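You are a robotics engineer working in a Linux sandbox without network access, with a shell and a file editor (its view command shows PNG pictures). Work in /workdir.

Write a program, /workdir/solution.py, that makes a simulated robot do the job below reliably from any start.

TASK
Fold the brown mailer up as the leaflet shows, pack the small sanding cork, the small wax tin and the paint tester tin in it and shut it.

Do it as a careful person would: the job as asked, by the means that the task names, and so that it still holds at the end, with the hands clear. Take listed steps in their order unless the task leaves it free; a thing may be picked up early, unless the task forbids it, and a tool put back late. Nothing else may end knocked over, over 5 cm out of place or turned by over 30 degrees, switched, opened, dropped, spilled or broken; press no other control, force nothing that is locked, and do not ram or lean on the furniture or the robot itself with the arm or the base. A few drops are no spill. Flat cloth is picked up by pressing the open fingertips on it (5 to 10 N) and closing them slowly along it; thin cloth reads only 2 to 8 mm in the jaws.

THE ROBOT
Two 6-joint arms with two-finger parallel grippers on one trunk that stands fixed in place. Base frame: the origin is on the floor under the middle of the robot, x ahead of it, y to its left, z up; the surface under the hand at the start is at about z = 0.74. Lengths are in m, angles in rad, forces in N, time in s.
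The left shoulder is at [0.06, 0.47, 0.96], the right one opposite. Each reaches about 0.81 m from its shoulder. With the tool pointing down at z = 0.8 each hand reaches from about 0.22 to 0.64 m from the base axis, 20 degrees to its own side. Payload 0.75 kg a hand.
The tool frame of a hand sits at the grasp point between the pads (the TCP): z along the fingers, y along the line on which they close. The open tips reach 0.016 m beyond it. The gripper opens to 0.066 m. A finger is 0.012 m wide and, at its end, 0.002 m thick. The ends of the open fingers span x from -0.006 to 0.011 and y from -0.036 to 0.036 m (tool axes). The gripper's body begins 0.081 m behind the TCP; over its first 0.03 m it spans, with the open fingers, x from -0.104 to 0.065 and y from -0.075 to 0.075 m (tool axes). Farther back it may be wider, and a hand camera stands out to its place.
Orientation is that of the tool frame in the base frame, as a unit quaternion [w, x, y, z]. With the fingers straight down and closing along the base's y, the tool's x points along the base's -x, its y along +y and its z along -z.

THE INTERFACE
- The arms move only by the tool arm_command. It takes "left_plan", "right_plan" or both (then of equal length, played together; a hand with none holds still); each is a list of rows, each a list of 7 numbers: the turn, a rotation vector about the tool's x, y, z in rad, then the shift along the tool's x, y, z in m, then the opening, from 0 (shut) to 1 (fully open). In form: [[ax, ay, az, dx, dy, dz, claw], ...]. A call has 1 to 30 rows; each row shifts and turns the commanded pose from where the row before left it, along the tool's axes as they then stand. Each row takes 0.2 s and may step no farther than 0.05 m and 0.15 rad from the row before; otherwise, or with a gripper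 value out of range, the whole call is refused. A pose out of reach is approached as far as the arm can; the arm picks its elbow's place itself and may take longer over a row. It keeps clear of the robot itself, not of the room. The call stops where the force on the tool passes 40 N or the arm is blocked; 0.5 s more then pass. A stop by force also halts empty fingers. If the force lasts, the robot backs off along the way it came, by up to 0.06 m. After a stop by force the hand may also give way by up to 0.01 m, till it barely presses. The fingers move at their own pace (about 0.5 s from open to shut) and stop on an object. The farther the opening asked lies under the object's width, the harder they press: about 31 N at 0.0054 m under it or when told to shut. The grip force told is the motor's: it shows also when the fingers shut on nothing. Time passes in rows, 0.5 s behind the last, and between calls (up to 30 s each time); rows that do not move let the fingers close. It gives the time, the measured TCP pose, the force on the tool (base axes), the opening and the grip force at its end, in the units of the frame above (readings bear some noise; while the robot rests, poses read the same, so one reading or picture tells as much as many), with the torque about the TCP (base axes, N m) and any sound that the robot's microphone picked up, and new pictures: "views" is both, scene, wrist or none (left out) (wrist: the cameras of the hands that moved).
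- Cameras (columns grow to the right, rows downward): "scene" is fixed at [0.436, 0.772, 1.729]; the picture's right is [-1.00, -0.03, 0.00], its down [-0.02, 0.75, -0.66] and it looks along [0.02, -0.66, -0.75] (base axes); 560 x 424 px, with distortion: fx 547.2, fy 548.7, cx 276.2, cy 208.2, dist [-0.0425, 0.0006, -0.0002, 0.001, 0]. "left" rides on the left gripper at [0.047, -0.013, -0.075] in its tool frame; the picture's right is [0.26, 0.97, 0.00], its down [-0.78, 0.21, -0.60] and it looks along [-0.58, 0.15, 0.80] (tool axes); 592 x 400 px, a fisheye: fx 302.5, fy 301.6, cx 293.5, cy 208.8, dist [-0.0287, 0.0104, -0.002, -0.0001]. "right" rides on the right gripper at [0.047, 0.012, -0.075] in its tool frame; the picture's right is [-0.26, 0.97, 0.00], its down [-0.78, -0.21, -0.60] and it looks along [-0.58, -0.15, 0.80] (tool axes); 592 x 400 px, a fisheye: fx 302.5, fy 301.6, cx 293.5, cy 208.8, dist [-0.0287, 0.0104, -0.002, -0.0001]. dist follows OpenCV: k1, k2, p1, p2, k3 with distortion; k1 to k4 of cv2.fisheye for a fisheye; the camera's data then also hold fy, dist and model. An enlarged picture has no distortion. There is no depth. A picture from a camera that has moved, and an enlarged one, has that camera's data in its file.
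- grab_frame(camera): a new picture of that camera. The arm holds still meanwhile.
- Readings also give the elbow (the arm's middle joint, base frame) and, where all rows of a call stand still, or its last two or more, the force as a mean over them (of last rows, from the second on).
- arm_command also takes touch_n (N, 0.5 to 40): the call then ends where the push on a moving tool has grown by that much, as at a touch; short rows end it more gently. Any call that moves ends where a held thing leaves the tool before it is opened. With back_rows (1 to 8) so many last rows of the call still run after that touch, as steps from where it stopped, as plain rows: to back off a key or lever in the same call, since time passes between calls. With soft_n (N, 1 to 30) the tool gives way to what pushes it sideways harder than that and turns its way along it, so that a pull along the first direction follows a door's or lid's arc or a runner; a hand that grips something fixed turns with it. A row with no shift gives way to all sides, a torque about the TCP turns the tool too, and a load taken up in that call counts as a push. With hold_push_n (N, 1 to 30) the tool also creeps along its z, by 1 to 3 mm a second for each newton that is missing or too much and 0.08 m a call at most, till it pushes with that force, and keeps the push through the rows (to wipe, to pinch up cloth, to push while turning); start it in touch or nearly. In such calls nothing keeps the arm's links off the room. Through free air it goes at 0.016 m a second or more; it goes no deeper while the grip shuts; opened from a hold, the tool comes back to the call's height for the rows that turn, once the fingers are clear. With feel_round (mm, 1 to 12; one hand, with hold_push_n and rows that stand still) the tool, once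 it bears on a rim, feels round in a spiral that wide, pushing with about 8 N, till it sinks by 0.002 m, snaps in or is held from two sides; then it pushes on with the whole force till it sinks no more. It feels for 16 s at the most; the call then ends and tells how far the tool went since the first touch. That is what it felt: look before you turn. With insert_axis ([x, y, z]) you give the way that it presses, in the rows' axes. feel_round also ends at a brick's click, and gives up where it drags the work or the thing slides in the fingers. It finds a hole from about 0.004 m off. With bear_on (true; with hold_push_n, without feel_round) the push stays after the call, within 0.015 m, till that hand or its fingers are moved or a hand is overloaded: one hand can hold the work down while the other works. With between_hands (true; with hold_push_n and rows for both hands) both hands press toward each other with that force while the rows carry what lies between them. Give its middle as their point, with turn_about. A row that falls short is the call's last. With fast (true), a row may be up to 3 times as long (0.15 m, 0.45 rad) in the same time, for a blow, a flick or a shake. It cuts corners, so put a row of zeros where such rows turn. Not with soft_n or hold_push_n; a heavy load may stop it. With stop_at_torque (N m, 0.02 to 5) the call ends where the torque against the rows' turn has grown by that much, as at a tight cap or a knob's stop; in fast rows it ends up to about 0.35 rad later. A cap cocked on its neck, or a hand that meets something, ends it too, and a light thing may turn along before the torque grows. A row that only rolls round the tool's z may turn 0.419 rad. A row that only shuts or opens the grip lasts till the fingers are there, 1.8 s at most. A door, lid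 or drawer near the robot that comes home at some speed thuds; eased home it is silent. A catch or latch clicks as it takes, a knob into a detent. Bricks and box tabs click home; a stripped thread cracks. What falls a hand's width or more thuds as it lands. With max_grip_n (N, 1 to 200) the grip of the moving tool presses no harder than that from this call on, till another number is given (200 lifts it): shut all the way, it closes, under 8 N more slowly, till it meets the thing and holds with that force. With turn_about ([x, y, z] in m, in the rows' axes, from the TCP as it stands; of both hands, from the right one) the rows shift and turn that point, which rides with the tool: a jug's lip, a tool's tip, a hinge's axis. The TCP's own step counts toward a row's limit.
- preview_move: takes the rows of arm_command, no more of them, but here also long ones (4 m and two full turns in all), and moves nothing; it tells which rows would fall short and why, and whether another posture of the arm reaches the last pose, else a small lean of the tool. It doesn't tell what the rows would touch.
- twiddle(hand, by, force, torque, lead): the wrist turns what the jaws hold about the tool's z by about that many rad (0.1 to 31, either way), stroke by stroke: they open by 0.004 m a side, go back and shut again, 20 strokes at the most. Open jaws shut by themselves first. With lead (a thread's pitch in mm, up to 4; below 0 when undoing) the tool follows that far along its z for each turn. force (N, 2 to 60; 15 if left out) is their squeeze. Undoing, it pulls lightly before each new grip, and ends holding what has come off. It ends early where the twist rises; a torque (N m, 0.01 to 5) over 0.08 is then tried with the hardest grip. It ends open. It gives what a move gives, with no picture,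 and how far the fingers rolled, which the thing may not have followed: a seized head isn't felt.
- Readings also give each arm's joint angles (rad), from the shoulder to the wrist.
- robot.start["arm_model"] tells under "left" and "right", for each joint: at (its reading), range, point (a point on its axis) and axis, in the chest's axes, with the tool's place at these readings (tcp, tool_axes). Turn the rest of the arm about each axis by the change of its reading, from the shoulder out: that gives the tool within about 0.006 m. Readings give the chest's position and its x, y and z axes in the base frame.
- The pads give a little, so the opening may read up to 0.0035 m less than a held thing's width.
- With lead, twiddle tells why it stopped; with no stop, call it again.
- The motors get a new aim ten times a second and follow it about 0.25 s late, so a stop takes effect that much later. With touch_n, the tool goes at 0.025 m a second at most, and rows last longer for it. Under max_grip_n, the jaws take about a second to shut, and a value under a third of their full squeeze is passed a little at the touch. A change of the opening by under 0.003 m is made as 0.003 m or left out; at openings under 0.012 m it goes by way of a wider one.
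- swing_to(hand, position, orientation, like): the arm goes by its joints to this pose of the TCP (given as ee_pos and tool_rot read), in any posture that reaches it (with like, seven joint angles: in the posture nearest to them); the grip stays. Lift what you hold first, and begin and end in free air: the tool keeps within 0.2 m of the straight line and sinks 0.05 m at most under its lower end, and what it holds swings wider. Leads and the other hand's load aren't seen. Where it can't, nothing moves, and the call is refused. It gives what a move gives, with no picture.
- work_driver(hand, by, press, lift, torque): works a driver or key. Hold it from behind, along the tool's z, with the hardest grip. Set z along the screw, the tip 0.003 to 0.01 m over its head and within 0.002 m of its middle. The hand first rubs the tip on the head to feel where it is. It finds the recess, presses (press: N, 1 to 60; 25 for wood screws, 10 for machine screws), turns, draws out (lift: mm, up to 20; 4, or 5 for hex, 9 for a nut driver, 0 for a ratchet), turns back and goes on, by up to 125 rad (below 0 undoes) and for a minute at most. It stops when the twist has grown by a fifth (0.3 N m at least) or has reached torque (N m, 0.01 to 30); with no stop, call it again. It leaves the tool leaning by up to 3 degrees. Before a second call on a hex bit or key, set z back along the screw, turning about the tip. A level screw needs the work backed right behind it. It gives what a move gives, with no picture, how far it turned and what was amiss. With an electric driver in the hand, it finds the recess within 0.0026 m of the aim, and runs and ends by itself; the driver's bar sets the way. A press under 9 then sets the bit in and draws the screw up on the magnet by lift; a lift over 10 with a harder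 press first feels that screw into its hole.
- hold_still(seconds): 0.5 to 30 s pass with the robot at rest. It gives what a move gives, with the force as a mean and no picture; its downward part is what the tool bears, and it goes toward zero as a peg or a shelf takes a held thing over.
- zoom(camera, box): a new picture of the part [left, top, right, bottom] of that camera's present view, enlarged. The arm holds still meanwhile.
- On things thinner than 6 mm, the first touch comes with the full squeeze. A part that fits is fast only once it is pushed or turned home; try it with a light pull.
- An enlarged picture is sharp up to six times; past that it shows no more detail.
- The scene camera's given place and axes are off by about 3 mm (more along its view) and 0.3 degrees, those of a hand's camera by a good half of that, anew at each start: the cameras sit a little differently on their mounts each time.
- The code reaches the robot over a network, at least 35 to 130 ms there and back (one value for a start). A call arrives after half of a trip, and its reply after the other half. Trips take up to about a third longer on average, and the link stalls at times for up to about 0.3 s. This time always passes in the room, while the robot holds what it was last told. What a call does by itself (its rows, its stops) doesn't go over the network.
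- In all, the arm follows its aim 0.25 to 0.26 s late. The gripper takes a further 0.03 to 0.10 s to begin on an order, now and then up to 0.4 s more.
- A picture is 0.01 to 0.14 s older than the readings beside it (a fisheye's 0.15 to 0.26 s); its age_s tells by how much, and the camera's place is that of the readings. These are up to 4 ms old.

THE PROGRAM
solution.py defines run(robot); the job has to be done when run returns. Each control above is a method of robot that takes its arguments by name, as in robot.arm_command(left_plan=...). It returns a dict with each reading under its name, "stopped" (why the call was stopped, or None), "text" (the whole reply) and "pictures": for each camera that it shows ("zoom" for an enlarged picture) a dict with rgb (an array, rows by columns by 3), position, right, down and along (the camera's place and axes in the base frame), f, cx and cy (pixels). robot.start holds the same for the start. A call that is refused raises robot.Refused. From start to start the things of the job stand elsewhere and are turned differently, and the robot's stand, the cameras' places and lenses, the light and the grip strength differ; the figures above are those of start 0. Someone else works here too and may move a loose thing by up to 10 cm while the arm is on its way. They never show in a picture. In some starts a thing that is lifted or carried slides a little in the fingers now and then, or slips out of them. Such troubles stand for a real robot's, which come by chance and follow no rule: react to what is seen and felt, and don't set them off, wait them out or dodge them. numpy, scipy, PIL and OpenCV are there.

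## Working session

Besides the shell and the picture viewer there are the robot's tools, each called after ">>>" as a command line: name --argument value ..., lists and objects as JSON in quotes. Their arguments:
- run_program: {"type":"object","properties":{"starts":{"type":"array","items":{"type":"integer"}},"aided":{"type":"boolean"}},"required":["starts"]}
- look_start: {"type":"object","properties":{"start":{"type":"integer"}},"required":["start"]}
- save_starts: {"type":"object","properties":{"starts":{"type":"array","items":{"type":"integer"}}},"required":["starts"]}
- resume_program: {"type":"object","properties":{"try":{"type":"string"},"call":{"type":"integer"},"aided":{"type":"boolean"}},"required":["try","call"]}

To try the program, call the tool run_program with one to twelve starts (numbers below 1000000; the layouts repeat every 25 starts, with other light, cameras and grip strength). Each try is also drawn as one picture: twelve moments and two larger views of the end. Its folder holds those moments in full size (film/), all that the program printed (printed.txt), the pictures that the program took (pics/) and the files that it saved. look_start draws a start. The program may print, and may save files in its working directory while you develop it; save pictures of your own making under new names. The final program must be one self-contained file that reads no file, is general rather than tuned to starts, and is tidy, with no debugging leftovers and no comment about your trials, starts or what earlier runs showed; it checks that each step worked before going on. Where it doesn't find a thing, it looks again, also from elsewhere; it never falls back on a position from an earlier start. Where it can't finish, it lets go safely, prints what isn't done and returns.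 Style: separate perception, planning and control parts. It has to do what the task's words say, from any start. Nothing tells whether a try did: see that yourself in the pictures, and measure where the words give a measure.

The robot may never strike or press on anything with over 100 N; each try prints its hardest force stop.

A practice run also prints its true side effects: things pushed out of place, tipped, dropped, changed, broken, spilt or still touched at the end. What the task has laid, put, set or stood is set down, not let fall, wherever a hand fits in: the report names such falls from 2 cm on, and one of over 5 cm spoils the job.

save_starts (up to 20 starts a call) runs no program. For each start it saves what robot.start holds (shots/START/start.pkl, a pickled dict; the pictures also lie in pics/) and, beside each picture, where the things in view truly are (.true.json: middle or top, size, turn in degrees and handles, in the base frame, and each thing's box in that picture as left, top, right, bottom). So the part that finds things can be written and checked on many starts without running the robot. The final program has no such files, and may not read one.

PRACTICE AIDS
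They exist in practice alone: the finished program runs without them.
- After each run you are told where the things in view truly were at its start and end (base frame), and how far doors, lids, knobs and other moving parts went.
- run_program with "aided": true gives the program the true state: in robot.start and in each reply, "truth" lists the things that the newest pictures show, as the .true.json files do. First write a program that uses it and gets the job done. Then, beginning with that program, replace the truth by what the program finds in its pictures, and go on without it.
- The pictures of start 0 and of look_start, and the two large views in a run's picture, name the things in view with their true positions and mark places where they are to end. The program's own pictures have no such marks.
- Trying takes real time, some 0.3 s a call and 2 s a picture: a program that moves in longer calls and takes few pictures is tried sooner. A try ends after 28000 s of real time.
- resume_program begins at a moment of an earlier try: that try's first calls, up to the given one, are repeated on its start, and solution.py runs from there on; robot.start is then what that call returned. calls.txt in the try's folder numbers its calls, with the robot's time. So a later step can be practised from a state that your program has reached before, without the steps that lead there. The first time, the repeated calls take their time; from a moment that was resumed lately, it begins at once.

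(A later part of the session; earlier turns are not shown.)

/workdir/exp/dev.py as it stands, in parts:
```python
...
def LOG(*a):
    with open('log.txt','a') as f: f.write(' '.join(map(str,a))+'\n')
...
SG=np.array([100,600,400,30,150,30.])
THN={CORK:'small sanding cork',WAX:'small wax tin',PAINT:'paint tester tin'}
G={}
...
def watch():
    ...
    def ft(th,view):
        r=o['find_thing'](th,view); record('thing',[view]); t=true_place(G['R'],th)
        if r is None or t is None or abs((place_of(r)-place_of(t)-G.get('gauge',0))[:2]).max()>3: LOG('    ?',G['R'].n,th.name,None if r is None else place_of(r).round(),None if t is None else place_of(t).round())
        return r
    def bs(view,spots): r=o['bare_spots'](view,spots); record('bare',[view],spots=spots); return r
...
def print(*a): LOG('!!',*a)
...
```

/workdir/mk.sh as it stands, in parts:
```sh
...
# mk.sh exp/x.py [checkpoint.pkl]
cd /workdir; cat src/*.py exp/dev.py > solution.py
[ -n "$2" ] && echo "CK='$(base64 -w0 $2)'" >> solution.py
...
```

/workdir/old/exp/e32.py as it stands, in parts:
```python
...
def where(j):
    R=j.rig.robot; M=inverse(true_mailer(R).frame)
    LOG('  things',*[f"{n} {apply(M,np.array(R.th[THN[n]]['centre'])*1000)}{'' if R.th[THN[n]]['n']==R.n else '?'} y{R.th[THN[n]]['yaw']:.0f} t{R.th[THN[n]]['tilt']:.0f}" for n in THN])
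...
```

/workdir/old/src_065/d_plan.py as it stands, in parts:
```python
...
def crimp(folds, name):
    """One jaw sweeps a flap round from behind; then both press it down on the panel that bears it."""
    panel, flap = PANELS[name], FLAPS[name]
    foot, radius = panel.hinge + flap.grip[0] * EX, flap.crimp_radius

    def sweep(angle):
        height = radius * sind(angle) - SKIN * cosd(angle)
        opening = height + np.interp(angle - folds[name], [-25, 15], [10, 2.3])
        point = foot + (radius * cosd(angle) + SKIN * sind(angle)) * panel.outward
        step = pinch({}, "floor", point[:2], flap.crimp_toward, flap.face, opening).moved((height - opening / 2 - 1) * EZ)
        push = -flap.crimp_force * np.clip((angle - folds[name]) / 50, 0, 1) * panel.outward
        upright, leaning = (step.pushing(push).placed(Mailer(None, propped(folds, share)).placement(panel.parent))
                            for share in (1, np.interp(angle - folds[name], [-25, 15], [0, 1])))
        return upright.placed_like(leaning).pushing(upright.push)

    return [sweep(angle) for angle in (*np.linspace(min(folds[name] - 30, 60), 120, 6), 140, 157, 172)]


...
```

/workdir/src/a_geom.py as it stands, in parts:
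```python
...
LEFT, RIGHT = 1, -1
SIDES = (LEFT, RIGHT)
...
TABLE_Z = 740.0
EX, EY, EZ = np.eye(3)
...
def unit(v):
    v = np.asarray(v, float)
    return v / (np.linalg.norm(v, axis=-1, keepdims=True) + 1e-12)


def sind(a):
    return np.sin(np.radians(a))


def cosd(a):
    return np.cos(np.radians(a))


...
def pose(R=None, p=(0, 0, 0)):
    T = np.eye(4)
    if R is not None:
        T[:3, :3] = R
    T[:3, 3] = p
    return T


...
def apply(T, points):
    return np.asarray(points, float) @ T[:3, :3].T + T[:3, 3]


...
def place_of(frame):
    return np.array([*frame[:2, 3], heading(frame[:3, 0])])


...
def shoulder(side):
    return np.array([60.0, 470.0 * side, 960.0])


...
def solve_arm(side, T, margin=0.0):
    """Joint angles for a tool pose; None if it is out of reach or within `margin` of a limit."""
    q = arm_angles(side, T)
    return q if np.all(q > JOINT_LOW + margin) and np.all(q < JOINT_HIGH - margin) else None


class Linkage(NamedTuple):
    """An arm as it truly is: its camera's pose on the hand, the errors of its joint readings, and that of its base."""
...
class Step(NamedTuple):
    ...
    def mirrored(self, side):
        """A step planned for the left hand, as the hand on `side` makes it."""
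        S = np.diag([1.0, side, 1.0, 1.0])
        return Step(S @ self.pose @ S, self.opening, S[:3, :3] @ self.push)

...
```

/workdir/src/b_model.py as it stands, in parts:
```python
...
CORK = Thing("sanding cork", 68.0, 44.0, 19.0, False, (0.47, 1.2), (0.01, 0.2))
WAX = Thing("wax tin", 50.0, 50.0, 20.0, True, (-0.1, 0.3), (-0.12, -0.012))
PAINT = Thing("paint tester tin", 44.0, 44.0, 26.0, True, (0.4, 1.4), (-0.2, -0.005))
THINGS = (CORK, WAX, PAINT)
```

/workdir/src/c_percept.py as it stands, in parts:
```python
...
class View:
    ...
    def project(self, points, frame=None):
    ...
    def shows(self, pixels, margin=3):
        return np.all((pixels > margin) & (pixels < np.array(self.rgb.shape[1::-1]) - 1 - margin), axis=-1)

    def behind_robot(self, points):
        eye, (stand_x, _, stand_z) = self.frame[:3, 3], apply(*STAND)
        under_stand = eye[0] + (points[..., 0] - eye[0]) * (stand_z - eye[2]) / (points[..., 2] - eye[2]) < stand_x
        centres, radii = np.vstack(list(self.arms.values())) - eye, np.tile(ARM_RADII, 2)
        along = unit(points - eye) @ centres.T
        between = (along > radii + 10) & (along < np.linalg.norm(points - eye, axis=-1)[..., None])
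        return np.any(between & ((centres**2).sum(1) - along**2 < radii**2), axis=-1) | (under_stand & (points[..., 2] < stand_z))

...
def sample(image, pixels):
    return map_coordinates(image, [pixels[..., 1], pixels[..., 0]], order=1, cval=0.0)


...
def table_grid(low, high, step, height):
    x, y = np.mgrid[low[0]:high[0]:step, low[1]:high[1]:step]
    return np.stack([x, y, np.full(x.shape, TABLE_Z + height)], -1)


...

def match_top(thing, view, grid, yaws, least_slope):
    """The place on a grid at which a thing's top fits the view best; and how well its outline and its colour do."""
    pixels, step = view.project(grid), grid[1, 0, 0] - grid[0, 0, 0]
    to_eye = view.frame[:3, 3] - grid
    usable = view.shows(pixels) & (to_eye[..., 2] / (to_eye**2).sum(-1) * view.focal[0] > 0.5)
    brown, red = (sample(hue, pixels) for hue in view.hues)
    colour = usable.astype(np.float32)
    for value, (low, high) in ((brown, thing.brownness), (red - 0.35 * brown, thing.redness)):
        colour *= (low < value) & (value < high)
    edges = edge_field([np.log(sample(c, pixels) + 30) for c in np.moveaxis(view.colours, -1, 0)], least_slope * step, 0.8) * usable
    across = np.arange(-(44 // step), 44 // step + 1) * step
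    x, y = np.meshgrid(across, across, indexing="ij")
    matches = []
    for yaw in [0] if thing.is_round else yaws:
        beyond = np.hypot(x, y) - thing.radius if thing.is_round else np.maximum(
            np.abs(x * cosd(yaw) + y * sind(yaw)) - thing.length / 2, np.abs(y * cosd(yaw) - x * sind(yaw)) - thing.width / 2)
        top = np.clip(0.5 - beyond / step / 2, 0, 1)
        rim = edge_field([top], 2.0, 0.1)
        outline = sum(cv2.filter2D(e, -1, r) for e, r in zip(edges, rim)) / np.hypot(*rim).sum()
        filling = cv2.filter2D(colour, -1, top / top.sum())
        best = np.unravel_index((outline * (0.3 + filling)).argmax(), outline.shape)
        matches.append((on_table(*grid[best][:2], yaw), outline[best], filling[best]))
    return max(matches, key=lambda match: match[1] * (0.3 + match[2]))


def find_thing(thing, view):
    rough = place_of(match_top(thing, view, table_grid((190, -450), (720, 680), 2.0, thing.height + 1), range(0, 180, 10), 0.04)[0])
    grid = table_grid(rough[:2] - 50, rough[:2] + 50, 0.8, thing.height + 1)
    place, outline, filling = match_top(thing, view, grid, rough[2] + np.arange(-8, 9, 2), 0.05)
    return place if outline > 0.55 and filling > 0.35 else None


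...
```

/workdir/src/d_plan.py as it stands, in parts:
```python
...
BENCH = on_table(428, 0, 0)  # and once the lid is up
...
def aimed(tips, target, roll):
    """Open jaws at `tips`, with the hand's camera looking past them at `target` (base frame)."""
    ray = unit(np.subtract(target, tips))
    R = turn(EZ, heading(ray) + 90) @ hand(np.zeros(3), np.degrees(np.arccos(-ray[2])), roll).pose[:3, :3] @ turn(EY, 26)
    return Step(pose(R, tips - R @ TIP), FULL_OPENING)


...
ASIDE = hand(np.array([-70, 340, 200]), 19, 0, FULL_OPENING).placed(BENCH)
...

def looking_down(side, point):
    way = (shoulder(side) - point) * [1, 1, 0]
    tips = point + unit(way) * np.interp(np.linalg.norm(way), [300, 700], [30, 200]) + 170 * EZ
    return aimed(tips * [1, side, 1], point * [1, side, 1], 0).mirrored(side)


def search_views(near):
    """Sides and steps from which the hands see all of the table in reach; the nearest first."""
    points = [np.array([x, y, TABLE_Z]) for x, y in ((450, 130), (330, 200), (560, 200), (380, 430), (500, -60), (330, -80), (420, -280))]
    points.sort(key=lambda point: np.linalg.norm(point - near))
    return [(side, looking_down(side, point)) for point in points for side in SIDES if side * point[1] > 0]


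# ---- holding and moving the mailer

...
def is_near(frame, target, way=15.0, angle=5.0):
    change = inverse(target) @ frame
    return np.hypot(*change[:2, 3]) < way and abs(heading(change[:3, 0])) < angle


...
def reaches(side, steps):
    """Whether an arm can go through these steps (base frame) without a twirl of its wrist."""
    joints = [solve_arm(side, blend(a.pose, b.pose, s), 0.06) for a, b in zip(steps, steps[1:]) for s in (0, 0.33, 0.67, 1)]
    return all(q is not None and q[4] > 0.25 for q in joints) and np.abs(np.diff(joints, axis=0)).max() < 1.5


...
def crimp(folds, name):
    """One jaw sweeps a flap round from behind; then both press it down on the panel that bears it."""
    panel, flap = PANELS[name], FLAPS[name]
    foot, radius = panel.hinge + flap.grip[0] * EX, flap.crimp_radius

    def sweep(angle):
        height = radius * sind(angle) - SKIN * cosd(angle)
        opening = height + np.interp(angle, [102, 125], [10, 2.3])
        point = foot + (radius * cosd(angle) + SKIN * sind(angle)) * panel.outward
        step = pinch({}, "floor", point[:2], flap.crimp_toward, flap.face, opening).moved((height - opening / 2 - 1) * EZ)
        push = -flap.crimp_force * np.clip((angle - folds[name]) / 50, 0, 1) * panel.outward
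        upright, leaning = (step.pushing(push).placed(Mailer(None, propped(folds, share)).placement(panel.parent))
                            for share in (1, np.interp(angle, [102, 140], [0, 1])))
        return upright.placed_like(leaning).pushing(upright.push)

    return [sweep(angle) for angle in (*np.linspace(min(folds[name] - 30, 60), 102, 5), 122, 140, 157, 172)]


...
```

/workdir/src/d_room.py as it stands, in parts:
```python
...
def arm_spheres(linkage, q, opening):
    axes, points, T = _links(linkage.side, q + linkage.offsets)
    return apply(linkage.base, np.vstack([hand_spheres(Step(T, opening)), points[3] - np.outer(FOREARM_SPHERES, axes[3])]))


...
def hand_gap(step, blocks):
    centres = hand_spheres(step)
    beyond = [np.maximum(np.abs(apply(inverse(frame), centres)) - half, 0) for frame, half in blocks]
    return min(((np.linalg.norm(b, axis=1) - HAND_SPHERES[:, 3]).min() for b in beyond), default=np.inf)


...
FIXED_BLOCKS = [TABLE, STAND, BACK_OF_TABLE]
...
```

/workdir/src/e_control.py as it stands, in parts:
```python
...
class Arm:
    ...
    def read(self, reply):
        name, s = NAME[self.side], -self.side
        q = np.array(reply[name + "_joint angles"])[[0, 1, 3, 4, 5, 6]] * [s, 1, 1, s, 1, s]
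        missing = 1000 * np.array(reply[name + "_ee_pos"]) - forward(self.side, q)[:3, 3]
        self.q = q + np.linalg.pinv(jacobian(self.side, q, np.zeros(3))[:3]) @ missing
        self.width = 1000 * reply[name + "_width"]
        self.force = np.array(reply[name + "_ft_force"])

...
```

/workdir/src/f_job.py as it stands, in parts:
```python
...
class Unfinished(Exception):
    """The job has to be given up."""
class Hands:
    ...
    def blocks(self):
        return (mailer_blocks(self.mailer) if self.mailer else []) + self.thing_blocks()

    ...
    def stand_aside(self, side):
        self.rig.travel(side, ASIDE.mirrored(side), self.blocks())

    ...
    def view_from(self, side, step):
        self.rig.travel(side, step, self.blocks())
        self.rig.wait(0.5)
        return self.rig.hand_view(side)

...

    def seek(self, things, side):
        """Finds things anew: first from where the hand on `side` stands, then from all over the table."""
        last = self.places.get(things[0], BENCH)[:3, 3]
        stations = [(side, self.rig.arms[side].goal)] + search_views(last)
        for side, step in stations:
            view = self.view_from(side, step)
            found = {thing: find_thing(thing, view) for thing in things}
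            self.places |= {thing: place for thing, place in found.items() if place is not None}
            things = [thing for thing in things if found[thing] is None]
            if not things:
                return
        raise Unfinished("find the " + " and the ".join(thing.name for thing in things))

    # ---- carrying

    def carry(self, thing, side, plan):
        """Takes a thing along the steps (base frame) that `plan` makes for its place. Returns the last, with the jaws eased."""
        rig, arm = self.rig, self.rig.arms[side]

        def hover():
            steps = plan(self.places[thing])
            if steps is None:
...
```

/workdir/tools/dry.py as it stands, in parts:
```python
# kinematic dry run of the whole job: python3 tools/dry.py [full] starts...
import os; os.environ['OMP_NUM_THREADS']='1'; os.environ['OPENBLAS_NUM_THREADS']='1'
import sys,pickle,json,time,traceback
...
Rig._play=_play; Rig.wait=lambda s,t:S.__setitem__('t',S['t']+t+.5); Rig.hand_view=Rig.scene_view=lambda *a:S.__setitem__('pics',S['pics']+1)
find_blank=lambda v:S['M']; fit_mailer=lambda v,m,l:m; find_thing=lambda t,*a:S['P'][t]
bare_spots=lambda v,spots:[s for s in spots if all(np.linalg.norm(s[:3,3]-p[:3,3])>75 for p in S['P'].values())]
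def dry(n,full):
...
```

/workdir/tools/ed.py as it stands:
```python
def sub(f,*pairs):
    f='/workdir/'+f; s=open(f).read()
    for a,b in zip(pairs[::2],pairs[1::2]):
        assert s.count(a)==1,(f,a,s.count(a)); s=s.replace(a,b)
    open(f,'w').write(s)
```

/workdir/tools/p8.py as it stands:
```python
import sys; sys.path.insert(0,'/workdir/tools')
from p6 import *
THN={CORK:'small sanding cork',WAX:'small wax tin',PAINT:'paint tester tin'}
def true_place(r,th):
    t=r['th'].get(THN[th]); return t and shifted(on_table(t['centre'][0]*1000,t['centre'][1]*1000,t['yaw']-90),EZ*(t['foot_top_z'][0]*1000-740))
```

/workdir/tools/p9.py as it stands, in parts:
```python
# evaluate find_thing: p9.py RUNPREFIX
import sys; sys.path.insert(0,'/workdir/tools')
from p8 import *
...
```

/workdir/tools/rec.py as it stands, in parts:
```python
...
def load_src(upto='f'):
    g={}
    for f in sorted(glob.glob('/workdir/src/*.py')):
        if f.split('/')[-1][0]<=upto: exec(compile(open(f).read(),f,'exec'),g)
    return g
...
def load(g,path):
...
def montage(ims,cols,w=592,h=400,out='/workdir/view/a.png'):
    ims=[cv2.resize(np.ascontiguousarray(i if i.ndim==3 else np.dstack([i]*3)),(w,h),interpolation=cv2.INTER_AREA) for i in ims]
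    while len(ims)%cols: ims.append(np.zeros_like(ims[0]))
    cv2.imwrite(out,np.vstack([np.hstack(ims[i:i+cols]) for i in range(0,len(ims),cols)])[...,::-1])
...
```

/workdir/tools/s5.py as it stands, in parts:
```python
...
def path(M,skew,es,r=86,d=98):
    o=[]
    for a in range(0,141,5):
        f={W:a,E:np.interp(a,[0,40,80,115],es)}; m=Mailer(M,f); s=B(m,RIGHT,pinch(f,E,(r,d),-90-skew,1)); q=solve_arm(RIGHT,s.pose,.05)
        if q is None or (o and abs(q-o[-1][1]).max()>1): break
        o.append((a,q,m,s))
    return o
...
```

```bash
cd /workdir && python3 - <<'E'
import sys,re; sys.path.insert(0,'tools')
from ed import sub
sub('src/d_plan.py','np.interp(angle - folds[name], [-25, 15], [10, 2.3])','np.interp(angle, [102, 125], [10, 2.3])',
'np.interp(angle - folds[name], [-25, 15], [0, 1])','np.interp(angle, [102, 140], [0, 1])',
'(*np.linspace(min(folds[name] - 30, 60), 120, 6), 140, 157, 172)','(*np.linspace(min(folds[name] - 30, 60), 102, 5), 122, 140, 157, 172)')
E
grep -v '^    [0-9]* [lr] \[' runs/058_start108/log.txt | cut -c1-140 | sed 's/real [0-9]*//' | head -150
```

```text
# 0 survey | t 0   box 234 -98 741 yaw -89 tilt 0
    blank [235.5 -96.5   0.6] [234. -98.   1.]
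    cal 12 12 [  1.  -0.   1. -18.  60. -32.] [-0.  2.  6. 15. 22. 27.]
    ? 52 sanding cork [330. 108.  98.] [332. 101. -79.]
    ? 52 wax tin [417. 167.   0.] [422. 166. 121.]
    ? 52 paint tester tin None [444. 245. -15.]
    ? 55 paint tester tin None [444. 245. -15.]
    ? 58 paint tester tin None [444. 245. -15.]
    ? 61 paint tester tin [438. 244.   0.] [444. 245. -15.]
    seen sanding cork [332. 101. 749.] 11.0 0 in box 
    seen wax tin [422. 166. 750.] -149.0 0 in box 
    seen paint tester tin [444. 245. 753.] 75.0 0 in box 
# 61 make_room | t 98   
# 61 set_aside paint tester tin | t 98   
    ? 68 paint tester tin [440. 247.   0.] [444. 245. -15.]
    seen paint tester tin [444. 245. 753.] 75.0 0 in box 
    ? 77 paint tester tin [328. 399.   0.] [334. 398.   0.]
    seen paint tester tin [334. 398. 753.] 90.0 0 in box 
# 77 set_aside wax tin | t 124   
    ? 83 wax tin [418. 167.   0.] [422. 166. 121.]
    seen wax tin [422. 166. 750.] -149.0 0 in box 
    ? 92 wax tin [328. 501.   0.] [335. 500. 137.]
    seen wax tin [335. 500. 750.] -133.0 0 in box 
# 92 set_aside sanding cork | t 150   
    ? 98 sanding cork [328. 101. 100.] [332. 101. -79.]
    seen sanding cork [332. 101. 749.] 11.0 0 in box 
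    ? 107 sanding cork [408. 448.  60.] [ 413.  448. -120.]
    seen sanding cork [413. 448. 749.] -30.0 0 in box 
# 107 drag | t 174   
    ?? 121 fit [-2.7 -1.5 -0.1]
# 121 drag | t 195   
    cal 13 25 [  0.  -4.   3. -18.  61. -33.] [-0.  1.  8. 15. 19. 31.]
# 190 fold_walls | t 316   
# 190 stand_wall_up 1 | t 316   
# 190 raise_wall 1 | t 316   
# 190 nip_ear 1 | t 316   
# 243 stand_wall_up -1 | t 419   
# 243 raise_wall -1 | t 419   
# 243 nip_ear -1 | t 419   
# 294 fold_ears | t 512  oL=0 
# 294 turn_flap -1 ('back ear', -1) flap_hold 122 6 | t 512   
# 313 turn_flap -1 ('front ear', -1) flap_hold 122 6 | t 547  back=70 
# 325 crimp_flap -1 ('back ear', -1) flap_hold | t 571   
# 336 crimp_flap -1 ('front ear', -1) flap_hold | t 589  back=61 
# 347 turn_flap 1 ('back ear', 1) flap_hold 122 6 | t 605   
    ?? 374 fit [-2.5  1.  -0.1]
# 374 turn_flap 1 ('front ear', 1) flap_hold 122 6 | t 646   
# 386 crimp_flap 1 ('back ear', 1) flap_hold | t 671   
# 397 crimp_flap 1 ('front ear', 1) flap_hold | t 688  back=62 
# 408 crimp_flap 1 ('front ear', 1) flap_hold | t 705   
# 419 crimp_flap 1 ('front ear', 1) flap_hold | t 722  back=63 
# 430 crimp_flap 1 ('front ear', 1) flap_hold | t 738   
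# 441 fold_sides | t 754   
# 441 lock_side 1 | t 754   
# 441 raise_side 1 | t 754   
# 441 nip_side 1 | t 754   
  call 498 {'stopped': 'stopped in row 4 (left hand): the held thing left the tool; the commanded pose is now the measured one'}
  call 509 {'heard': 'click, click'}
    ?? 516 fit [ 0.4 -0.8  0. ] feR 98/92
# 516 lock_side -1 | t 873   
# 516 raise_side -1 | t 873   
# 516 nip_side -1 | t 873   
    ?? 524 fit [0.2 0.9 0.1] feL 95/90 tL 93/80
    ?? 531 fit [-0.1 -1.1  0.2] feL 95/90 beL 82/90 tL 93/80
    ?? 543 fit [-0.3  0.7  0.2] feL 95/90 beL 82/90 tL 93/80
    ?? 554 fit [ 1.3 -0.9 -0.2] feL 95/90 beL 82/90 tL 93/80 beR 76/85
  call 558 {'stopped': 'stopped in row 4 (right hand): the held thing left the tool; the commanded pose is now the measured one'}
  call 561 {'heard': 'click, click'}
    ?? 568 fit [ 0.   1.4 -0.1] feL 95/90 beL 82/90 tL 93/80 feR 94/90
# 568 pack_things | t 961   
# 568 pack sanding cork | t 961   
    ?? 576 fit [-0.7 -1.6  0.3] feL 95/90 beL 81/90 tL 93/80 oR 94/90 tR 97/82
    seen sanding cork [413. 448. 749.] -30.0 0 in box [-32. 414.   9.]
    seen sanding cork [436. -15. 752.] -87.0 0 in box [  6. -46.  12.]
    ?? 596 fit [-0.4  0.3 -0.2] feL 95/90 beL 82/90 tL 93/80 oR 94/90 tR 97/82
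# 596 pack wax tin | t 999   
    seen wax tin [335. 500. 750.] -133.0 0 in box [-104.  467.   10.]
    seen wax tin [407.  78. 753.] 169.0 0 in box [-26.  46.  13.]
    ?? 616 fit [-0.2  0.3  0.4] beL 82/90 tL 93/80 oR 94/90 tR 97/82
# 616 pack paint tester tin | t 1030   
!! While trying to pack the paint tester tin: there is no way to carry the paint tester tin from where it lies.
# 617 let_go | t 1032   
    ?? 625 fit [0.1 0.3 0.4] feL 116/90 beL 83/90 tL 94/80 iL 95/99 tR 99/82
# 625 pack paint tester tin | t 1039   
!! While trying to pack the paint tester tin: there is no way to carry the paint tester tin from where it lies.
# 626 let_go | t 1042   
    ?? 634 fit [-0.2 -0.1  0.5] feL 114/90 beL 82/90 tL 97/80 iL 93/99 oR 94/90 tR 102/82
# 634 pack paint tester tin | t 1049   
!! While trying to pack the paint tester tin: there is no way to carry the paint tester tin from where it lies.
# 635 let_go | t 1053   
    ?? 643 fit [ 0.5 -0.3  0.4] feL 119/90 beL 82/90 tL 98/80 iL 91/99 tR 102/82
# 643 pack paint tester tin | t 1059   
!! While trying to pack the paint tester tin: there is no way to carry the paint tester tin from where it lies.
# 644 let_go | t 1063   
    ?? 652 fit [-0.3  0.8  0.5] feL 116/90 beL 83/90 tL 101/80 iL 87/99 tR 60/82
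# 652 pack paint tester tin | t 1069   
!! While trying to pack the paint tester tin: there is no way to carry the paint tester tin from where it lies.
# 653 let_go | t 1073   
    ?? 661 fit [-0.3 -1.   0.4] feL 115/90 beL 80/90 tL 105/80 iL 84/99 oR 114/90 tR 53/82
# 661 pack paint tester tin | t 1079   
!! While trying to pack the paint tester tin: there is no way to carry the paint tester tin from where it lies.
# 662 let_go | t 1084   
    ?? 670 fit [0.2 1.  0.5] feL 114/90 beL 81/90 tL 108/80 iL 79/99 tR 59/82
FAILED 670 Traceback (most recent call last):
  File "solution.py", line 2185, in dev_run
    getattr(job,st)()
    ~~~~~~~~~~~~~~~^^
  File "solution.py", line 2162, in h
    return g(s,*a,**k)
  File "solution.py", line 1849, in pack_things
    self.achieve(f"pack the {thing.name}", lambda: in_the_box(self.places[thing], self.mailer), lambda: self.pack(thing), 6)
    ~~~~~~~~~~~~^^^^^^^^^^^^^^^^^^^^^^^^^^^^^^^^^^^^^^^^^^^^^^^^^^^^^^^^^^^^^^^^^^^^^^^^^^^^^^^^^^^^^^^^^^^^^^^^^^^^^^^^^^^^
  File "solution.py", line 1635, in achieve
    raise Unfinished(what)
<run_path>.Unfinished: pack the paint tester tin
```

```bash
cd /workdir && cat tools/p9.py; cat > tools/q1.py <<'E'
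# evaluate find_thing on recordings: q1.py glob...
import os; os.environ['OMP_NUM_THREADS']='1'
import sys; sys.path.insert(0,'/workdir/tools')
from rec import *
g=load_src('d'); globals().update({k:v for k,v in g.items() if not k.startswith('__')})
THN={CORK:'small sanding cork',WAX:'small wax tin',PAINT:'paint tester tin'}
ims=[]
for f in sorted(sum([glob.glob(a) for a in sys.argv[1:]],[])):
    r=load(g,f); v=r['views'][0]
    for th in THINGS:
        t=r['th'].get(THN[th])
        if not t: continue
        c=np.array(t['centre'])*1000; top=np.r_[c[:2],741+th.height]; px=v.project(top)
        if not v.shows(px,15): continue
        got=find_thing(th,v)
        if got is not None and np.linalg.norm(got[:2,3]-c[:2])<13: continue
        grid=table_grid(c[:2]-50,c[:2]+50,0.8,th.height+1); p,o,fl=match_top(th,v,grid,t['yaw']-90+np.arange(-8,9,2),0.05)
        e=v.frame[:3,3]-top; br,rd=[np.median(sample(h,v.project(table_grid(c[:2]-10,c[:2]+10,2,th.height)))) for h in v.hues]
        print(len(ims),f[5:17],f[-14:-10],th.name[:3],'WRONG' if got is not None else '',(p[:2,3]-c[:2]).round(),'o%.2f f%.2f res%.2f br%.2f rd%.3f'%(o,fl,e[2]/(e@e)*v.focal[0],br,rd-.35*br),'hid' if v.behind_robot(top[None])[0] else '')
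        im=cv2.getRectSubPix(v.rgb,(130,130),tuple(px)); cv2.putText(im,str(len(ims)),(2,14),0,.5,(255,0,0)); ims.append(im)
montage(ims,8,160,160)
E
python3 tools/q1.py 'runs/058*/rec_00[5-7]*thing.pkl'
```

```text
# evaluate find_thing: p9.py RUNPREFIX
import sys; sys.path.insert(0,'/workdir/tools')
from p8 import *
mt=g['match_top']; L=[]
def spy(*a): L.append(mt(*a)); return L[-1]
g['match_top']=spy
def one(p):
    r=get(p); v=r['views'][0]; o=[]
    if r['kind']=='bare':
        b=bare_spots(v,r['spots']); return 'bare %d/%d'%(len(b),len(r['spots']))
    for th in THINGS:
        T=true_place(r,th); f=find_thing(th,v); P,a,b=L[-1]
        if T is None: continue
        ring=apply(T,[(th.length/2*cosd(k),th.width/2*sind(k),th.height) for k in range(0,360,20)]); px=v.project(ring); vis=(v.shows(px)&~v.behind_robot(ring)).mean()
        e=place_of(P)-place_of(T); e[2]=0 if th.is_round else wrap(2*e[2])/2; ok=np.hypot(*e[:2])<12
        if f is not None: o.append(f'{th.name[0]}:'+('%.0f,%.0f,%.0f'%tuple(e) if ok else 'WRONG')+f'({a:.2f},{b:.2f})')
        elif vis>.95: o.append(f'{th.name[0]}:miss{"" if ok else "!"}({a:.2f},{b:.2f},d{np.linalg.norm(T[:3,3]-v.frame[:3,3]):.0f})')
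        elif not ok and a+.7*b>.8: o.append(f'{th.name[0]}:near-false({a:.2f},{b:.2f})')
    return p[-13:-10]+' '+' '.join(o).replace('0.','.')
for d in sorted(sum([glob.glob('/workdir/runs/'+a+'*') for a in sys.argv[1:]],[])):
    with Pool(2) as P: print(d[-12:],*P.map(one,sorted(glob.glob(d+'/rec_*thing.pkl')+glob.glob(d+'/rec_*bare.pkl'))),sep=' | ')
0 058_start100 0054 san  [-50.  49.] o0.30 f0.18 res0.43 br0.64 rd0.055 
1 058_start100 0057 san  [-50. -50.] o0.00 f0.00 res0.32 br0.62 rd0.055 
2 058_start100 0057 wax  [-11. -17.] o0.17 f0.26 res0.49 br0.14 rd0.011 hid
3 058_start100 0057 pai  [-50. -50.] o0.00 f0.00 res0.21 br0.72 rd-0.049 
4 058_start100 0060 san  [-50. -50.] o0.00 f0.00 res0.25 br0.62 rd0.053 
5 058_start100 0060 wax  [-17. -23.] o0.02 f0.00 res0.40 br0.07 rd-0.018 
6 058_start100 0060 pai  [-50. -50.] o0.00 f0.00 res0.18 br0.67 rd-0.047 
7 058_start100 0063 san  [-50. -50.] o0.00 f0.00 res0.37 br0.63 rd0.054 
8 058_start100 0063 pai  [-29.   2.] o0.21 f0.09 res0.46 br0.10 rd0.031 hid
9 058_start100 0066 san  [-50. -50.] o0.00 f0.00 res0.30 br0.63 rd0.055 
10 058_start100 0066 wax  [-16.  16.] o0.48 f0.70 res0.49 br0.07 rd-0.018 
11 058_start100 0066 pai  [-50. -50.] o0.00 f0.00 res0.37 br0.67 rd-0.036 
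12 058_start100 0069 san  [-49.  41.] o0.10 f0.02 res0.40 br0.63 rd0.053 
13 058_start100 0072 san  [-50. -50.] o0.00 f0.00 res0.24 br0.15 rd0.014 hid
14 058_start100 0072 wax  [-50. -50.] o0.00 f0.00 res0.33 br0.06 rd-0.024 hid
15 058_start100 0072 pai  [-50. -50.] o0.00 f0.00 res0.16 br0.10 rd0.023 hid
16 058_start100 0075 san  [-50. -50.] o0.00 f0.00 res0.25 br0.18 rd0.021 hid
17 058_start100 0075 pai  [-50. -50.] o0.00 f0.00 res0.37 br0.18 rd0.019 hid
18 058_start104 0051 san  [-4. 19.] o0.38 f0.58 res0.48 br0.60 rd0.057 
19 058_start104 0051 pai  [-19.  24.] o0.32 f0.44 res0.47 br0.67 rd-0.046 
20 058_start104 0054 wax  [ -4. -26.] o0.49 f0.65 res0.47 br0.07 rd-0.020 
21 058_start104 0054 pai  [-24. -24.] o0.46 f0.63 res0.47 br0.74 rd-0.059 
22 058_start104 0057 wax  [  1. -50.] o0.19 f0.56 res0.46 br0.06 rd-0.024 hid
23 058_start104 0057 pai  [-50. -50.] o0.00 f0.00 res0.36 br0.70 rd-0.065 
24 058_start104 0060 san  [-11.  15.] o0.29 f0.26 res0.55 br0.09 rd0.016 hid
25 058_start104 0060 pai  [-26.  20.] o0.41 f0.39 res0.44 br0.73 rd-0.060 
26 058_start104 0063 san  [-13.  18.] o0.17 f0.14 res0.48 br0.09 rd0.019 hid
27 058_start104 0063 wax  [-6.  0.] o0.42 f0.47 res0.80 br0.07 rd-0.011 
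28 058_start104 0063 pai  [-50. -50.] o0.00 f0.00 res0.36 br0.72 rd-0.073 
29 058_start104 0066 san  [-4. 20.] o0.40 f0.37 res0.46 br0.60 rd0.056 
30 058_start104 0066 pai  [-29.  49.] o0.12 f0.00 res0.44 br0.13 rd0.019 hid
31 058_start104 0069 san  [ -8. -18.] o0.15 f0.27 res0.49 br0.15 rd0.017 hid
32 058_start104 0069 pai  [-50. -50.] o0.00 f0.00 res0.33 br0.22 rd0.023 hid
33 058_start108 0055 san  [  0. -45.] o0.42 f0.90 res0.47 br0.61 rd0.053 
34 058_start108 0055 wax  [-50. -50.] o0.00 f0.00 res0.35 br0.11 rd0.020 hid
35 058_start108 0055 pai  [-50. -50.] o0.00 f0.00 res0.25 br0.11 rd0.019 hid
36 058_start108 0058 san  [ -4. -48.] o0.28 f0.76 res0.46 br0.61 rd0.054 
37 058_start108 0058 wax  [-50. -50.] o0.00 f0.00 res0.32 br0.10 rd-0.031 
38 058_start108 0058 pai  [-50. -50.] o0.00 f0.00 res0.23 br0.79 rd-0.040 
39 058_start108 0077 san  [-50. -50.] o0.00 f0.00 res0.31 br0.59 rd0.059 
40 058_start108 0077 wax  [-14.  36.] o0.18 f0.43 res0.40 br0.04 rd-0.013 
41 058_start111 0050 wax  [14. 20.] o0.31 f0.01 res0.56 br0.13 rd0.024 hid
42 058_start111 0053 san  [-50. -50.] o0.00 f0.00 res0.39 br0.55 rd0.048 
43 058_start111 0053 pai  [-50. -50.] o0.00 f0.00 res0.36 br0.23 rd0.034 hid
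44 058_start111 0060 san  [15.  8.] o0.28 f0.22 res1.25 br0.11 rd0.013 hid
45 058_start111 0069 san  [ 8. 24.] o0.11 f0.19 res0.39 br0.53 rd0.037 
46 058_start111 0075 wax  [ 46. -27.] o0.31 f0.00 res0.95 br0.07 rd0.026 hid
47 058_start117 0056 san  [-50. -50.] o0.00 f0.00 res0.38 br0.26 rd0.036 hid
48 058_start117 0056 wax  [-50. -50.] o0.00 f0.00 res0.22 br0.06 rd0.030 hid
49 058_start117 0056 pai  [-50. -50.] o0.00 f0.00 res0.27 br0.19 rd0.036 hid
50 058_start117 0059 san  [-50. -50.] o0.00 f0.00 res0.35 br0.62 rd0.055 
51 058_start117 0059 wax  [-50. -50.] o0.00 f0.00 res0.20 br0.07 rd-0.026 
52 058_start117 0059 pai  [-50. -50.] o0.00 f0.00 res0.27 br0.13 rd0.015 hid
53 058_start117 0065 wax  [-16.  -3.] o0.23 f0.09 res0.60 br0.09 rd0.026 hid
54 058_start117 0072 pai  [-38.   4.] o0.27 f0.00 res0.67 br0.25 rd0.015 hid
55 058_start123 0050 san  [-30.   8.] o0.38 f0.75 res0.48 br0.63 rd0.057 
56 058_start123 0053 san  [-50. -50.] o0.00 f0.00 res0.38 br0.63 rd0.058 
57 058_start123 0069 san  [-50. -50.] o0.00 f0.00 res0.21 br0.60 rd0.060 hid
58 058_start123 0069 pai  [-50.  49.] o0.05 f0.00 res0.37 br0.75 rd-0.055 
```

View /workdir/view/a.png

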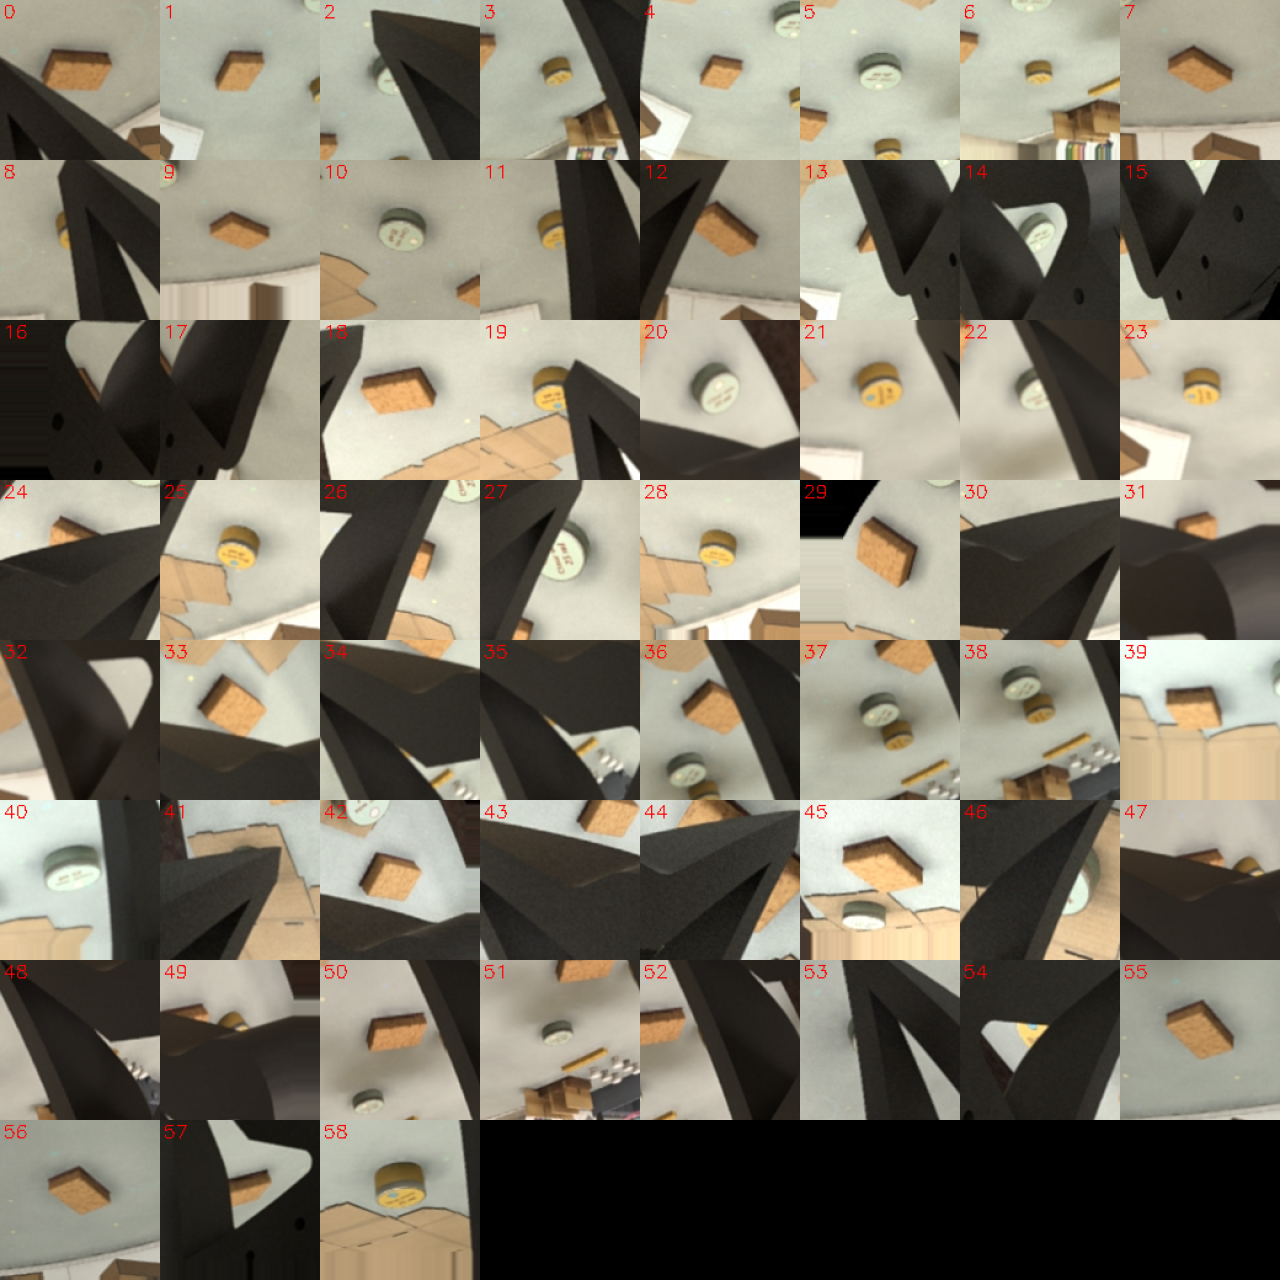

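```bash
cd /workdir && sed -i 's/\* view.focal\[0\] > 0.5)/* view.focal[0] > 0.3)/' src/c_percept.py && python3 tools/q1.py 'runs/058*/rec_*thing.pkl' | grep -v 'hid$\|res0.[12]' ; python3 tools/q1.py 'runs/058*/rec_*thing.pkl' | grep WRONG; cat > /tmp/a.py <<'E'
import os; os.environ['OMP_NUM_THREADS']='1'
import sys; sys.path.insert(0,'/workdir/tools')
from rec import *
g=load_src('d'); globals().update({k:v for k,v in g.items() if not k.startswith('__')})
r=load(g,'runs/058_start104/rec_0049_fit.pkl'); V={v.side:v for v in r['views']}
P=np.array([(x,y,762) for x in range(240,661,30) for y in range(-360,561,30)],float); ring=np.array([(42*cosd(a),42*sind(a),0) for a in range(0,360,45)]+[(0,0,0)])
def cover(side,step):
    v=V[side]; L=Linkage(side,r['cal'][0][side][1]); q=solve_arm(side,step.pose,.1)
    if q is None or q[4]<.3 or hand_gap(step,FIXED_BLOCKS)<20: return np.zeros(len(P),bool)
    v.frame=step.pose@L.mount; v.arms={side:arm_spheres(L,q,66),-side:arm_spheres(Linkage(-side,None),solve_arm(-side,ASIDE.mirrored(-side).pose),66)}
    Q=P[:,None]+ring; e=v.frame[:3,3]-Q
    return (v.shows(v.project(Q),8)&~v.behind_robot(P[:,None]+ring*.7)&(e[...,2]/(e**2).sum(-1)*v.focal[0]>.36)).all(1)
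def show(c): print('\n'.join(''.join(str(k) if k else '.' for k in row[::-1]) for row in c.reshape(15,-1)[::-1]))
show(sum(cover(*s).astype(int) for s in search_views(BENCH[:3,3])))
C={(s,x,y):cover(s,looking_down(s,np.array([x,y,740.]))) for s in SIDES for x in range(280,701,40) for y in range(-360,561,40)}
have=np.zeros(len(P)); w=np.where((P[:,1]>-120)&(P[:,0]>270),1,.3)
for i in range(9):
    k=max(C,key=lambda k:(C[k]*w*.25**have).sum()); have+=C.pop(k); print(k,(have>0).mean().round(2),end=' ')
print(); show(have.astype(int))
E
python3 /tmp/a.py
```

```text
0 058_start100 0057 san  [-19.  -9.] o0.45 f0.91 res0.32 br0.62 rd0.055 
4 058_start100 0060 wax  [-16. -17.] o0.48 f0.84 res0.40 br0.07 rd-0.018 
6 058_start100 0063 san  [-7.  4.] o0.56 f0.87 res0.37 br0.63 rd0.054 
8 058_start100 0066 san  [-7.  4.] o0.35 f0.64 res0.30 br0.63 rd0.055 
9 058_start100 0066 wax  [-5.  4.] o0.54 f0.79 res0.49 br0.07 rd-0.018 
10 058_start100 0066 pai  [-49.  -4.] o0.26 f0.62 res0.37 br0.67 rd-0.036 
11 058_start100 0069 san  [-6.  6.] o0.50 f0.87 res0.40 br0.63 rd0.053 
17 058_start104 0051 pai  [-6.  0.] o0.40 f0.62 res0.47 br0.67 rd-0.046 
18 058_start104 0054 wax  [-6. -7.] o0.53 f0.84 res0.47 br0.07 rd-0.020 
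22 058_start104 0063 wax  [-6.  0.] o0.42 f0.47 res0.80 br0.07 rd-0.011 
28 058_start108 0058 san  [-5. -8.] o0.49 f0.80 res0.46 br0.61 rd0.054 
30 058_start108 0077 san WRONG [-5. 28.] o0.53 f0.90 res0.31 br0.59 rd0.059 
31 058_start108 0077 wax  [-4.  4.] o0.51 f0.55 res0.40 br0.04 rd-0.013 
32 058_start108 0083 san  [-1.  2.] o0.52 f0.79 res1.07 br0.57 rd0.041 
38 058_start111 0099 pai  [4. 2.] o0.34 f0.28 res1.34 br0.14 rd0.033 
42 058_start117 0059 san  [-0. -7.] o0.51 f0.91 res0.35 br0.62 rd0.055 
49 058_start117 0111 pai  [ 4. -3.] o0.52 f0.49 res1.21 br0.69 rd-0.039 
50 058_start123 0044 san  [-3. -4.] o0.55 f0.87 res0.33 br0.62 rd0.057 
57 058_start123 0099 pai  [  8. -46.] o0.34 f0.72 res0.54 br0.28 rd-0.035 
30 058_start108 0077 san WRONG [-5. 28.] o0.53 f0.90 res0.31 br0.59 rd0.059 
....1....11111.................
1122211111111111.....1...112221
1222232211111221...111111122221
12223332111233111.1111211122222
1223433321123222121111221233331
1223443221122222212221112233331
.23344222223322222122211123333.
.222332111233333233122111233221
.122232111122332333322111112222
.1222111..2222133323222..112222
1222211111113222233221111112211
11112212222221222232112222211..
1111111222221.122222122221.....
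1........111...122112322.......
...........11..11111221........
(1, 480, 240) 0.23 (1, 320, 200) 0.39 (1, 560, -120) 0.54 (1, 360, 400) 0.63 (-1, 280, -120) 0.75 (-1, 600, 40) 0.81 (1, 440, 440) 0.84 (1, 280, 320) 0.86 (-1, 480, -80) 0.94 
11111111111.111111111.111111...
12222222211122112211222111121..
1232222222212222222233311112111
2333223232223221222333321121111
2333422233223321123333331121111
2234442232233212233333311112222
1244433332232222232433111112222
1344434322222333223223211112222
2334434223334333222223322121111
2323334333445433222113321111111
4333333333345332233222221121111
322222222221122333322112221111.
22222233332221.33322111122111..
22211111222211.1111.1111121....
11111111..1111.111.....111.....
```

```bash
cd /workdir && python3 - <<'E'
import sys,re; sys.path.insert(0,'tools')
from ed import sub
sub('src/c_percept.py','''def match_top(thing''','''def pixels_per_mm(view, points):
    to_eye = view.frame[:3, 3] - points
    return view.focal[0] * to_eye[..., 2] / (to_eye**2).sum(-1)


def match_top(thing''',
'''    to_eye = view.frame[:3, 3] - grid
    usable = view.shows(pixels) & (to_eye[..., 2] / (to_eye**2).sum(-1) * view.focal[0] > 0.3)
''','''    usable = view.shows(pixels) & (pixels_per_mm(view, grid) > 0.27)
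''',
'''def find_thing(thing, view):
''','''def find_thing(thing, view):
    """Where a thing seems to lie, or None; and whether it is seen well enough to be sure."""
''',
'''    return place if outline > 0.55 and filling > 0.35 else None
''','''    if outline > 0.55 and filling > 0.35:
        return place, pixels_per_mm(view, place[:3, 3]) > 0.45
    return place if outline > 0.38 and filling > 0.45 else None, False
''')
s=open('src/d_plan.py').read()
a=s.index('def looking_down('); b=s.index('# ---- holding and moving')
s=s[:a]+'''def looking_down(side, point, height=170.0):
    way = (shoulder(side) - point) * [1, 1, 0]
    tips = point + height * (unit(way) * np.interp(np.linalg.norm(way), [300, 700], [0.18, 1.15]) + EZ)
    return aimed(tips * [1, side, 1], point * [1, side, 1], 0).mirrored(side)


def close_view(point, blocks):
    """A list with the side and the step from which a hand best sees a point on the table; it may be empty."""
    sides = sorted(SIDES, key=lambda side: -side * (point[1] + 100))
    views = [(side, looking_down(side, point, height)) for height in (110, 170, 230) for side in sides]
    return [(side, step) for side, step in views if reaches(side, [step, step]) and hand_gap(step, blocks + FIXED_BLOCKS) > 15][:1]


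def search_views(near, blocks):
    """Sides and steps from which the hands see all of the table in reach; the nearest first."""
    aims = [(side, np.array([x, y, TABLE_Z])) for side, x, y in (
        (LEFT, 440, 100), (LEFT, 480, 240), (LEFT, 320, 200), (LEFT, 560, -120), (LEFT, 360, 400), (LEFT, 440, 440),
        (RIGHT, 280, -120), (RIGHT, 600, 40), (RIGHT, 480, -80), (RIGHT, 420, -280))]
    aims.sort(key=lambda aim: np.linalg.norm(aim[1] - near) - 100 * aim[0])
    return [(side, step) for side, point in aims if hand_gap(step := looking_down(side, point), blocks) > 15]


'''+s[b:]
open('src/d_plan.py','w').write(s)
s=open('src/f_job.py').read()
a=s.index('    def seek('); b=s.index('    # ---- carrying')
s=s[:a]+'''    def seek(self, things, side):
        """Finds things anew: first from where the hand on `side` stands, then from all over the table."""
        stations = [(side, self.rig.arms[side].goal)] + search_views(self.places.get(things[0], BENCH)[:3, 3], self.blocks())
        missing, hints = list(things), []
        while missing:
            if not stations:
                raise Unfinished("find the " + " and the ".join(thing.name for thing in missing))
            side, step = stations.pop(0)
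            self.stand_aside(-side)
            view = self.view_from(side, step)
            for thing in tuple(missing):
                place, sure = find_thing(thing, view)
                if sure:
                    self.places[thing] = place
                    missing.remove(thing)
                elif place is not None and sum(is_near(place, hint, 30, 360) for hint in hints) < 2 and len(hints) < 12:
                    hints.append(place)
                    stations = close_view(place[:3, 3], self.blocks()) + stations

'''+s[b:]
open('src/f_job.py','w').write(s)
sub('exp/dev.py',"r=o['find_thing'](th,view); record","r,sure=o['find_thing'](th,view); record","if r is None or t is None or abs((place_of(r)-place_of(t)-G.get('gauge',0))[:2]).max()>3: LOG('    ?',G['R'].n,th.name,","if not sure or t is None or abs((place_of(r)-place_of(t)-G.get('gauge',0))[:2]).max()>7: LOG('    ?',G['R'].n,th.name,sure,","else place_of(t).round())\n        return r","else place_of(t).round())\n        return r,sure")
sub('tools/dry.py',"find_thing=lambda t,*a:S['P'][t]","find_thing=lambda t,*a:(S['P'][t],True)")
E
cat > tools/q1.py <<'E'
# evaluate find_thing on recordings: q1.py glob...
import os; os.environ['OMP_NUM_THREADS']='1'
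import sys; sys.path.insert(0,'/workdir/tools')
from rec import *
from collections import Counter
g=load_src('d'); globals().update({k:v for k,v in g.items() if not k.startswith('__')})
THN={CORK:'small sanding cork',WAX:'small wax tin',PAINT:'paint tester tin'}
mt=g['match_top']; L=[]
def spy(*a): L.append(mt(*a)); return L[-1]
g['match_top']=spy
ims=[]; C=Counter()
for f in sorted(sum([glob.glob(a) for a in sys.argv[1:]],[])):
    r=load(g,f); v=r['views'][0]
    for th in THINGS:
        t=r['th'].get(THN[th])
        if not t: continue
        c=np.array(t['centre'])*1000; top=np.r_[c[:2],741+th.height]; px=v.project(top); res=pixels_per_mm(v,top)
        vis=v.shows(px,15) and not v.behind_robot(top[None])[0]
        got,sure=find_thing(th,v); wrong=got is not None and np.linalg.norm(got[:2,3]-c[:2])>(14 if sure else 35)
        kind=('WRONG' if wrong else '')+('sure' if sure else 'hint' if got is not None else 'miss' if vis and res>.35 else '-'); C[kind]+=1
        if wrong or kind=='miss' or (kind=='hint' and res>.7 and vis):
            if wrong: px=v.project(apply(got,[0,0,th.height]))
            print(len(ims),f[5:17],f[-14:-10],th.name[:3],kind,'o%.2f f%.2f res%.2f'%(*L[-1][1:],res))
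            im=cv2.getRectSubPix(v.rgb,(160,160),tuple(px)); cv2.putText(im,str(len(ims)),(2,14),0,.5,(255,0,0)); ims.append(im)
print(C)
if ims: montage(ims,8,160,160)
E
python3 tools/q1.py 'runs/058*/rec_*thing.pkl'
```

```text
0 058_start100 0066 pai miss o0.69 f0.00 res0.37
1 058_start104 0060 san WRONGhint o0.45 f0.86 res0.55
2 058_start104 0063 wax hint o0.42 f0.47 res0.80
3 058_start104 0072 san WRONGhint o0.47 f0.84 res0.28
4 058_start108 0058 pai WRONGhint o0.43 f0.68 res0.23
5 058_start108 0077 san WRONGhint o0.56 f0.84 res0.31
6 058_start108 0083 san hint o0.52 f0.80 res1.07
7 058_start108 0610 pai WRONGhint o0.51 f0.59 res0.29
8 058_start111 0099 pai miss o0.23 f0.53 res1.34
9 058_start117 0096 san WRONGhint o0.39 f0.67 res0.24
10 058_start117 0111 pai hint o0.53 f0.49 res1.21
11 058_start123 0099 pai WRONGhint o0.46 f0.53 res0.54
Counter({'sure': 81, '-': 64, 'hint': 26, 'WRONGhint': 7, 'miss': 2})
```

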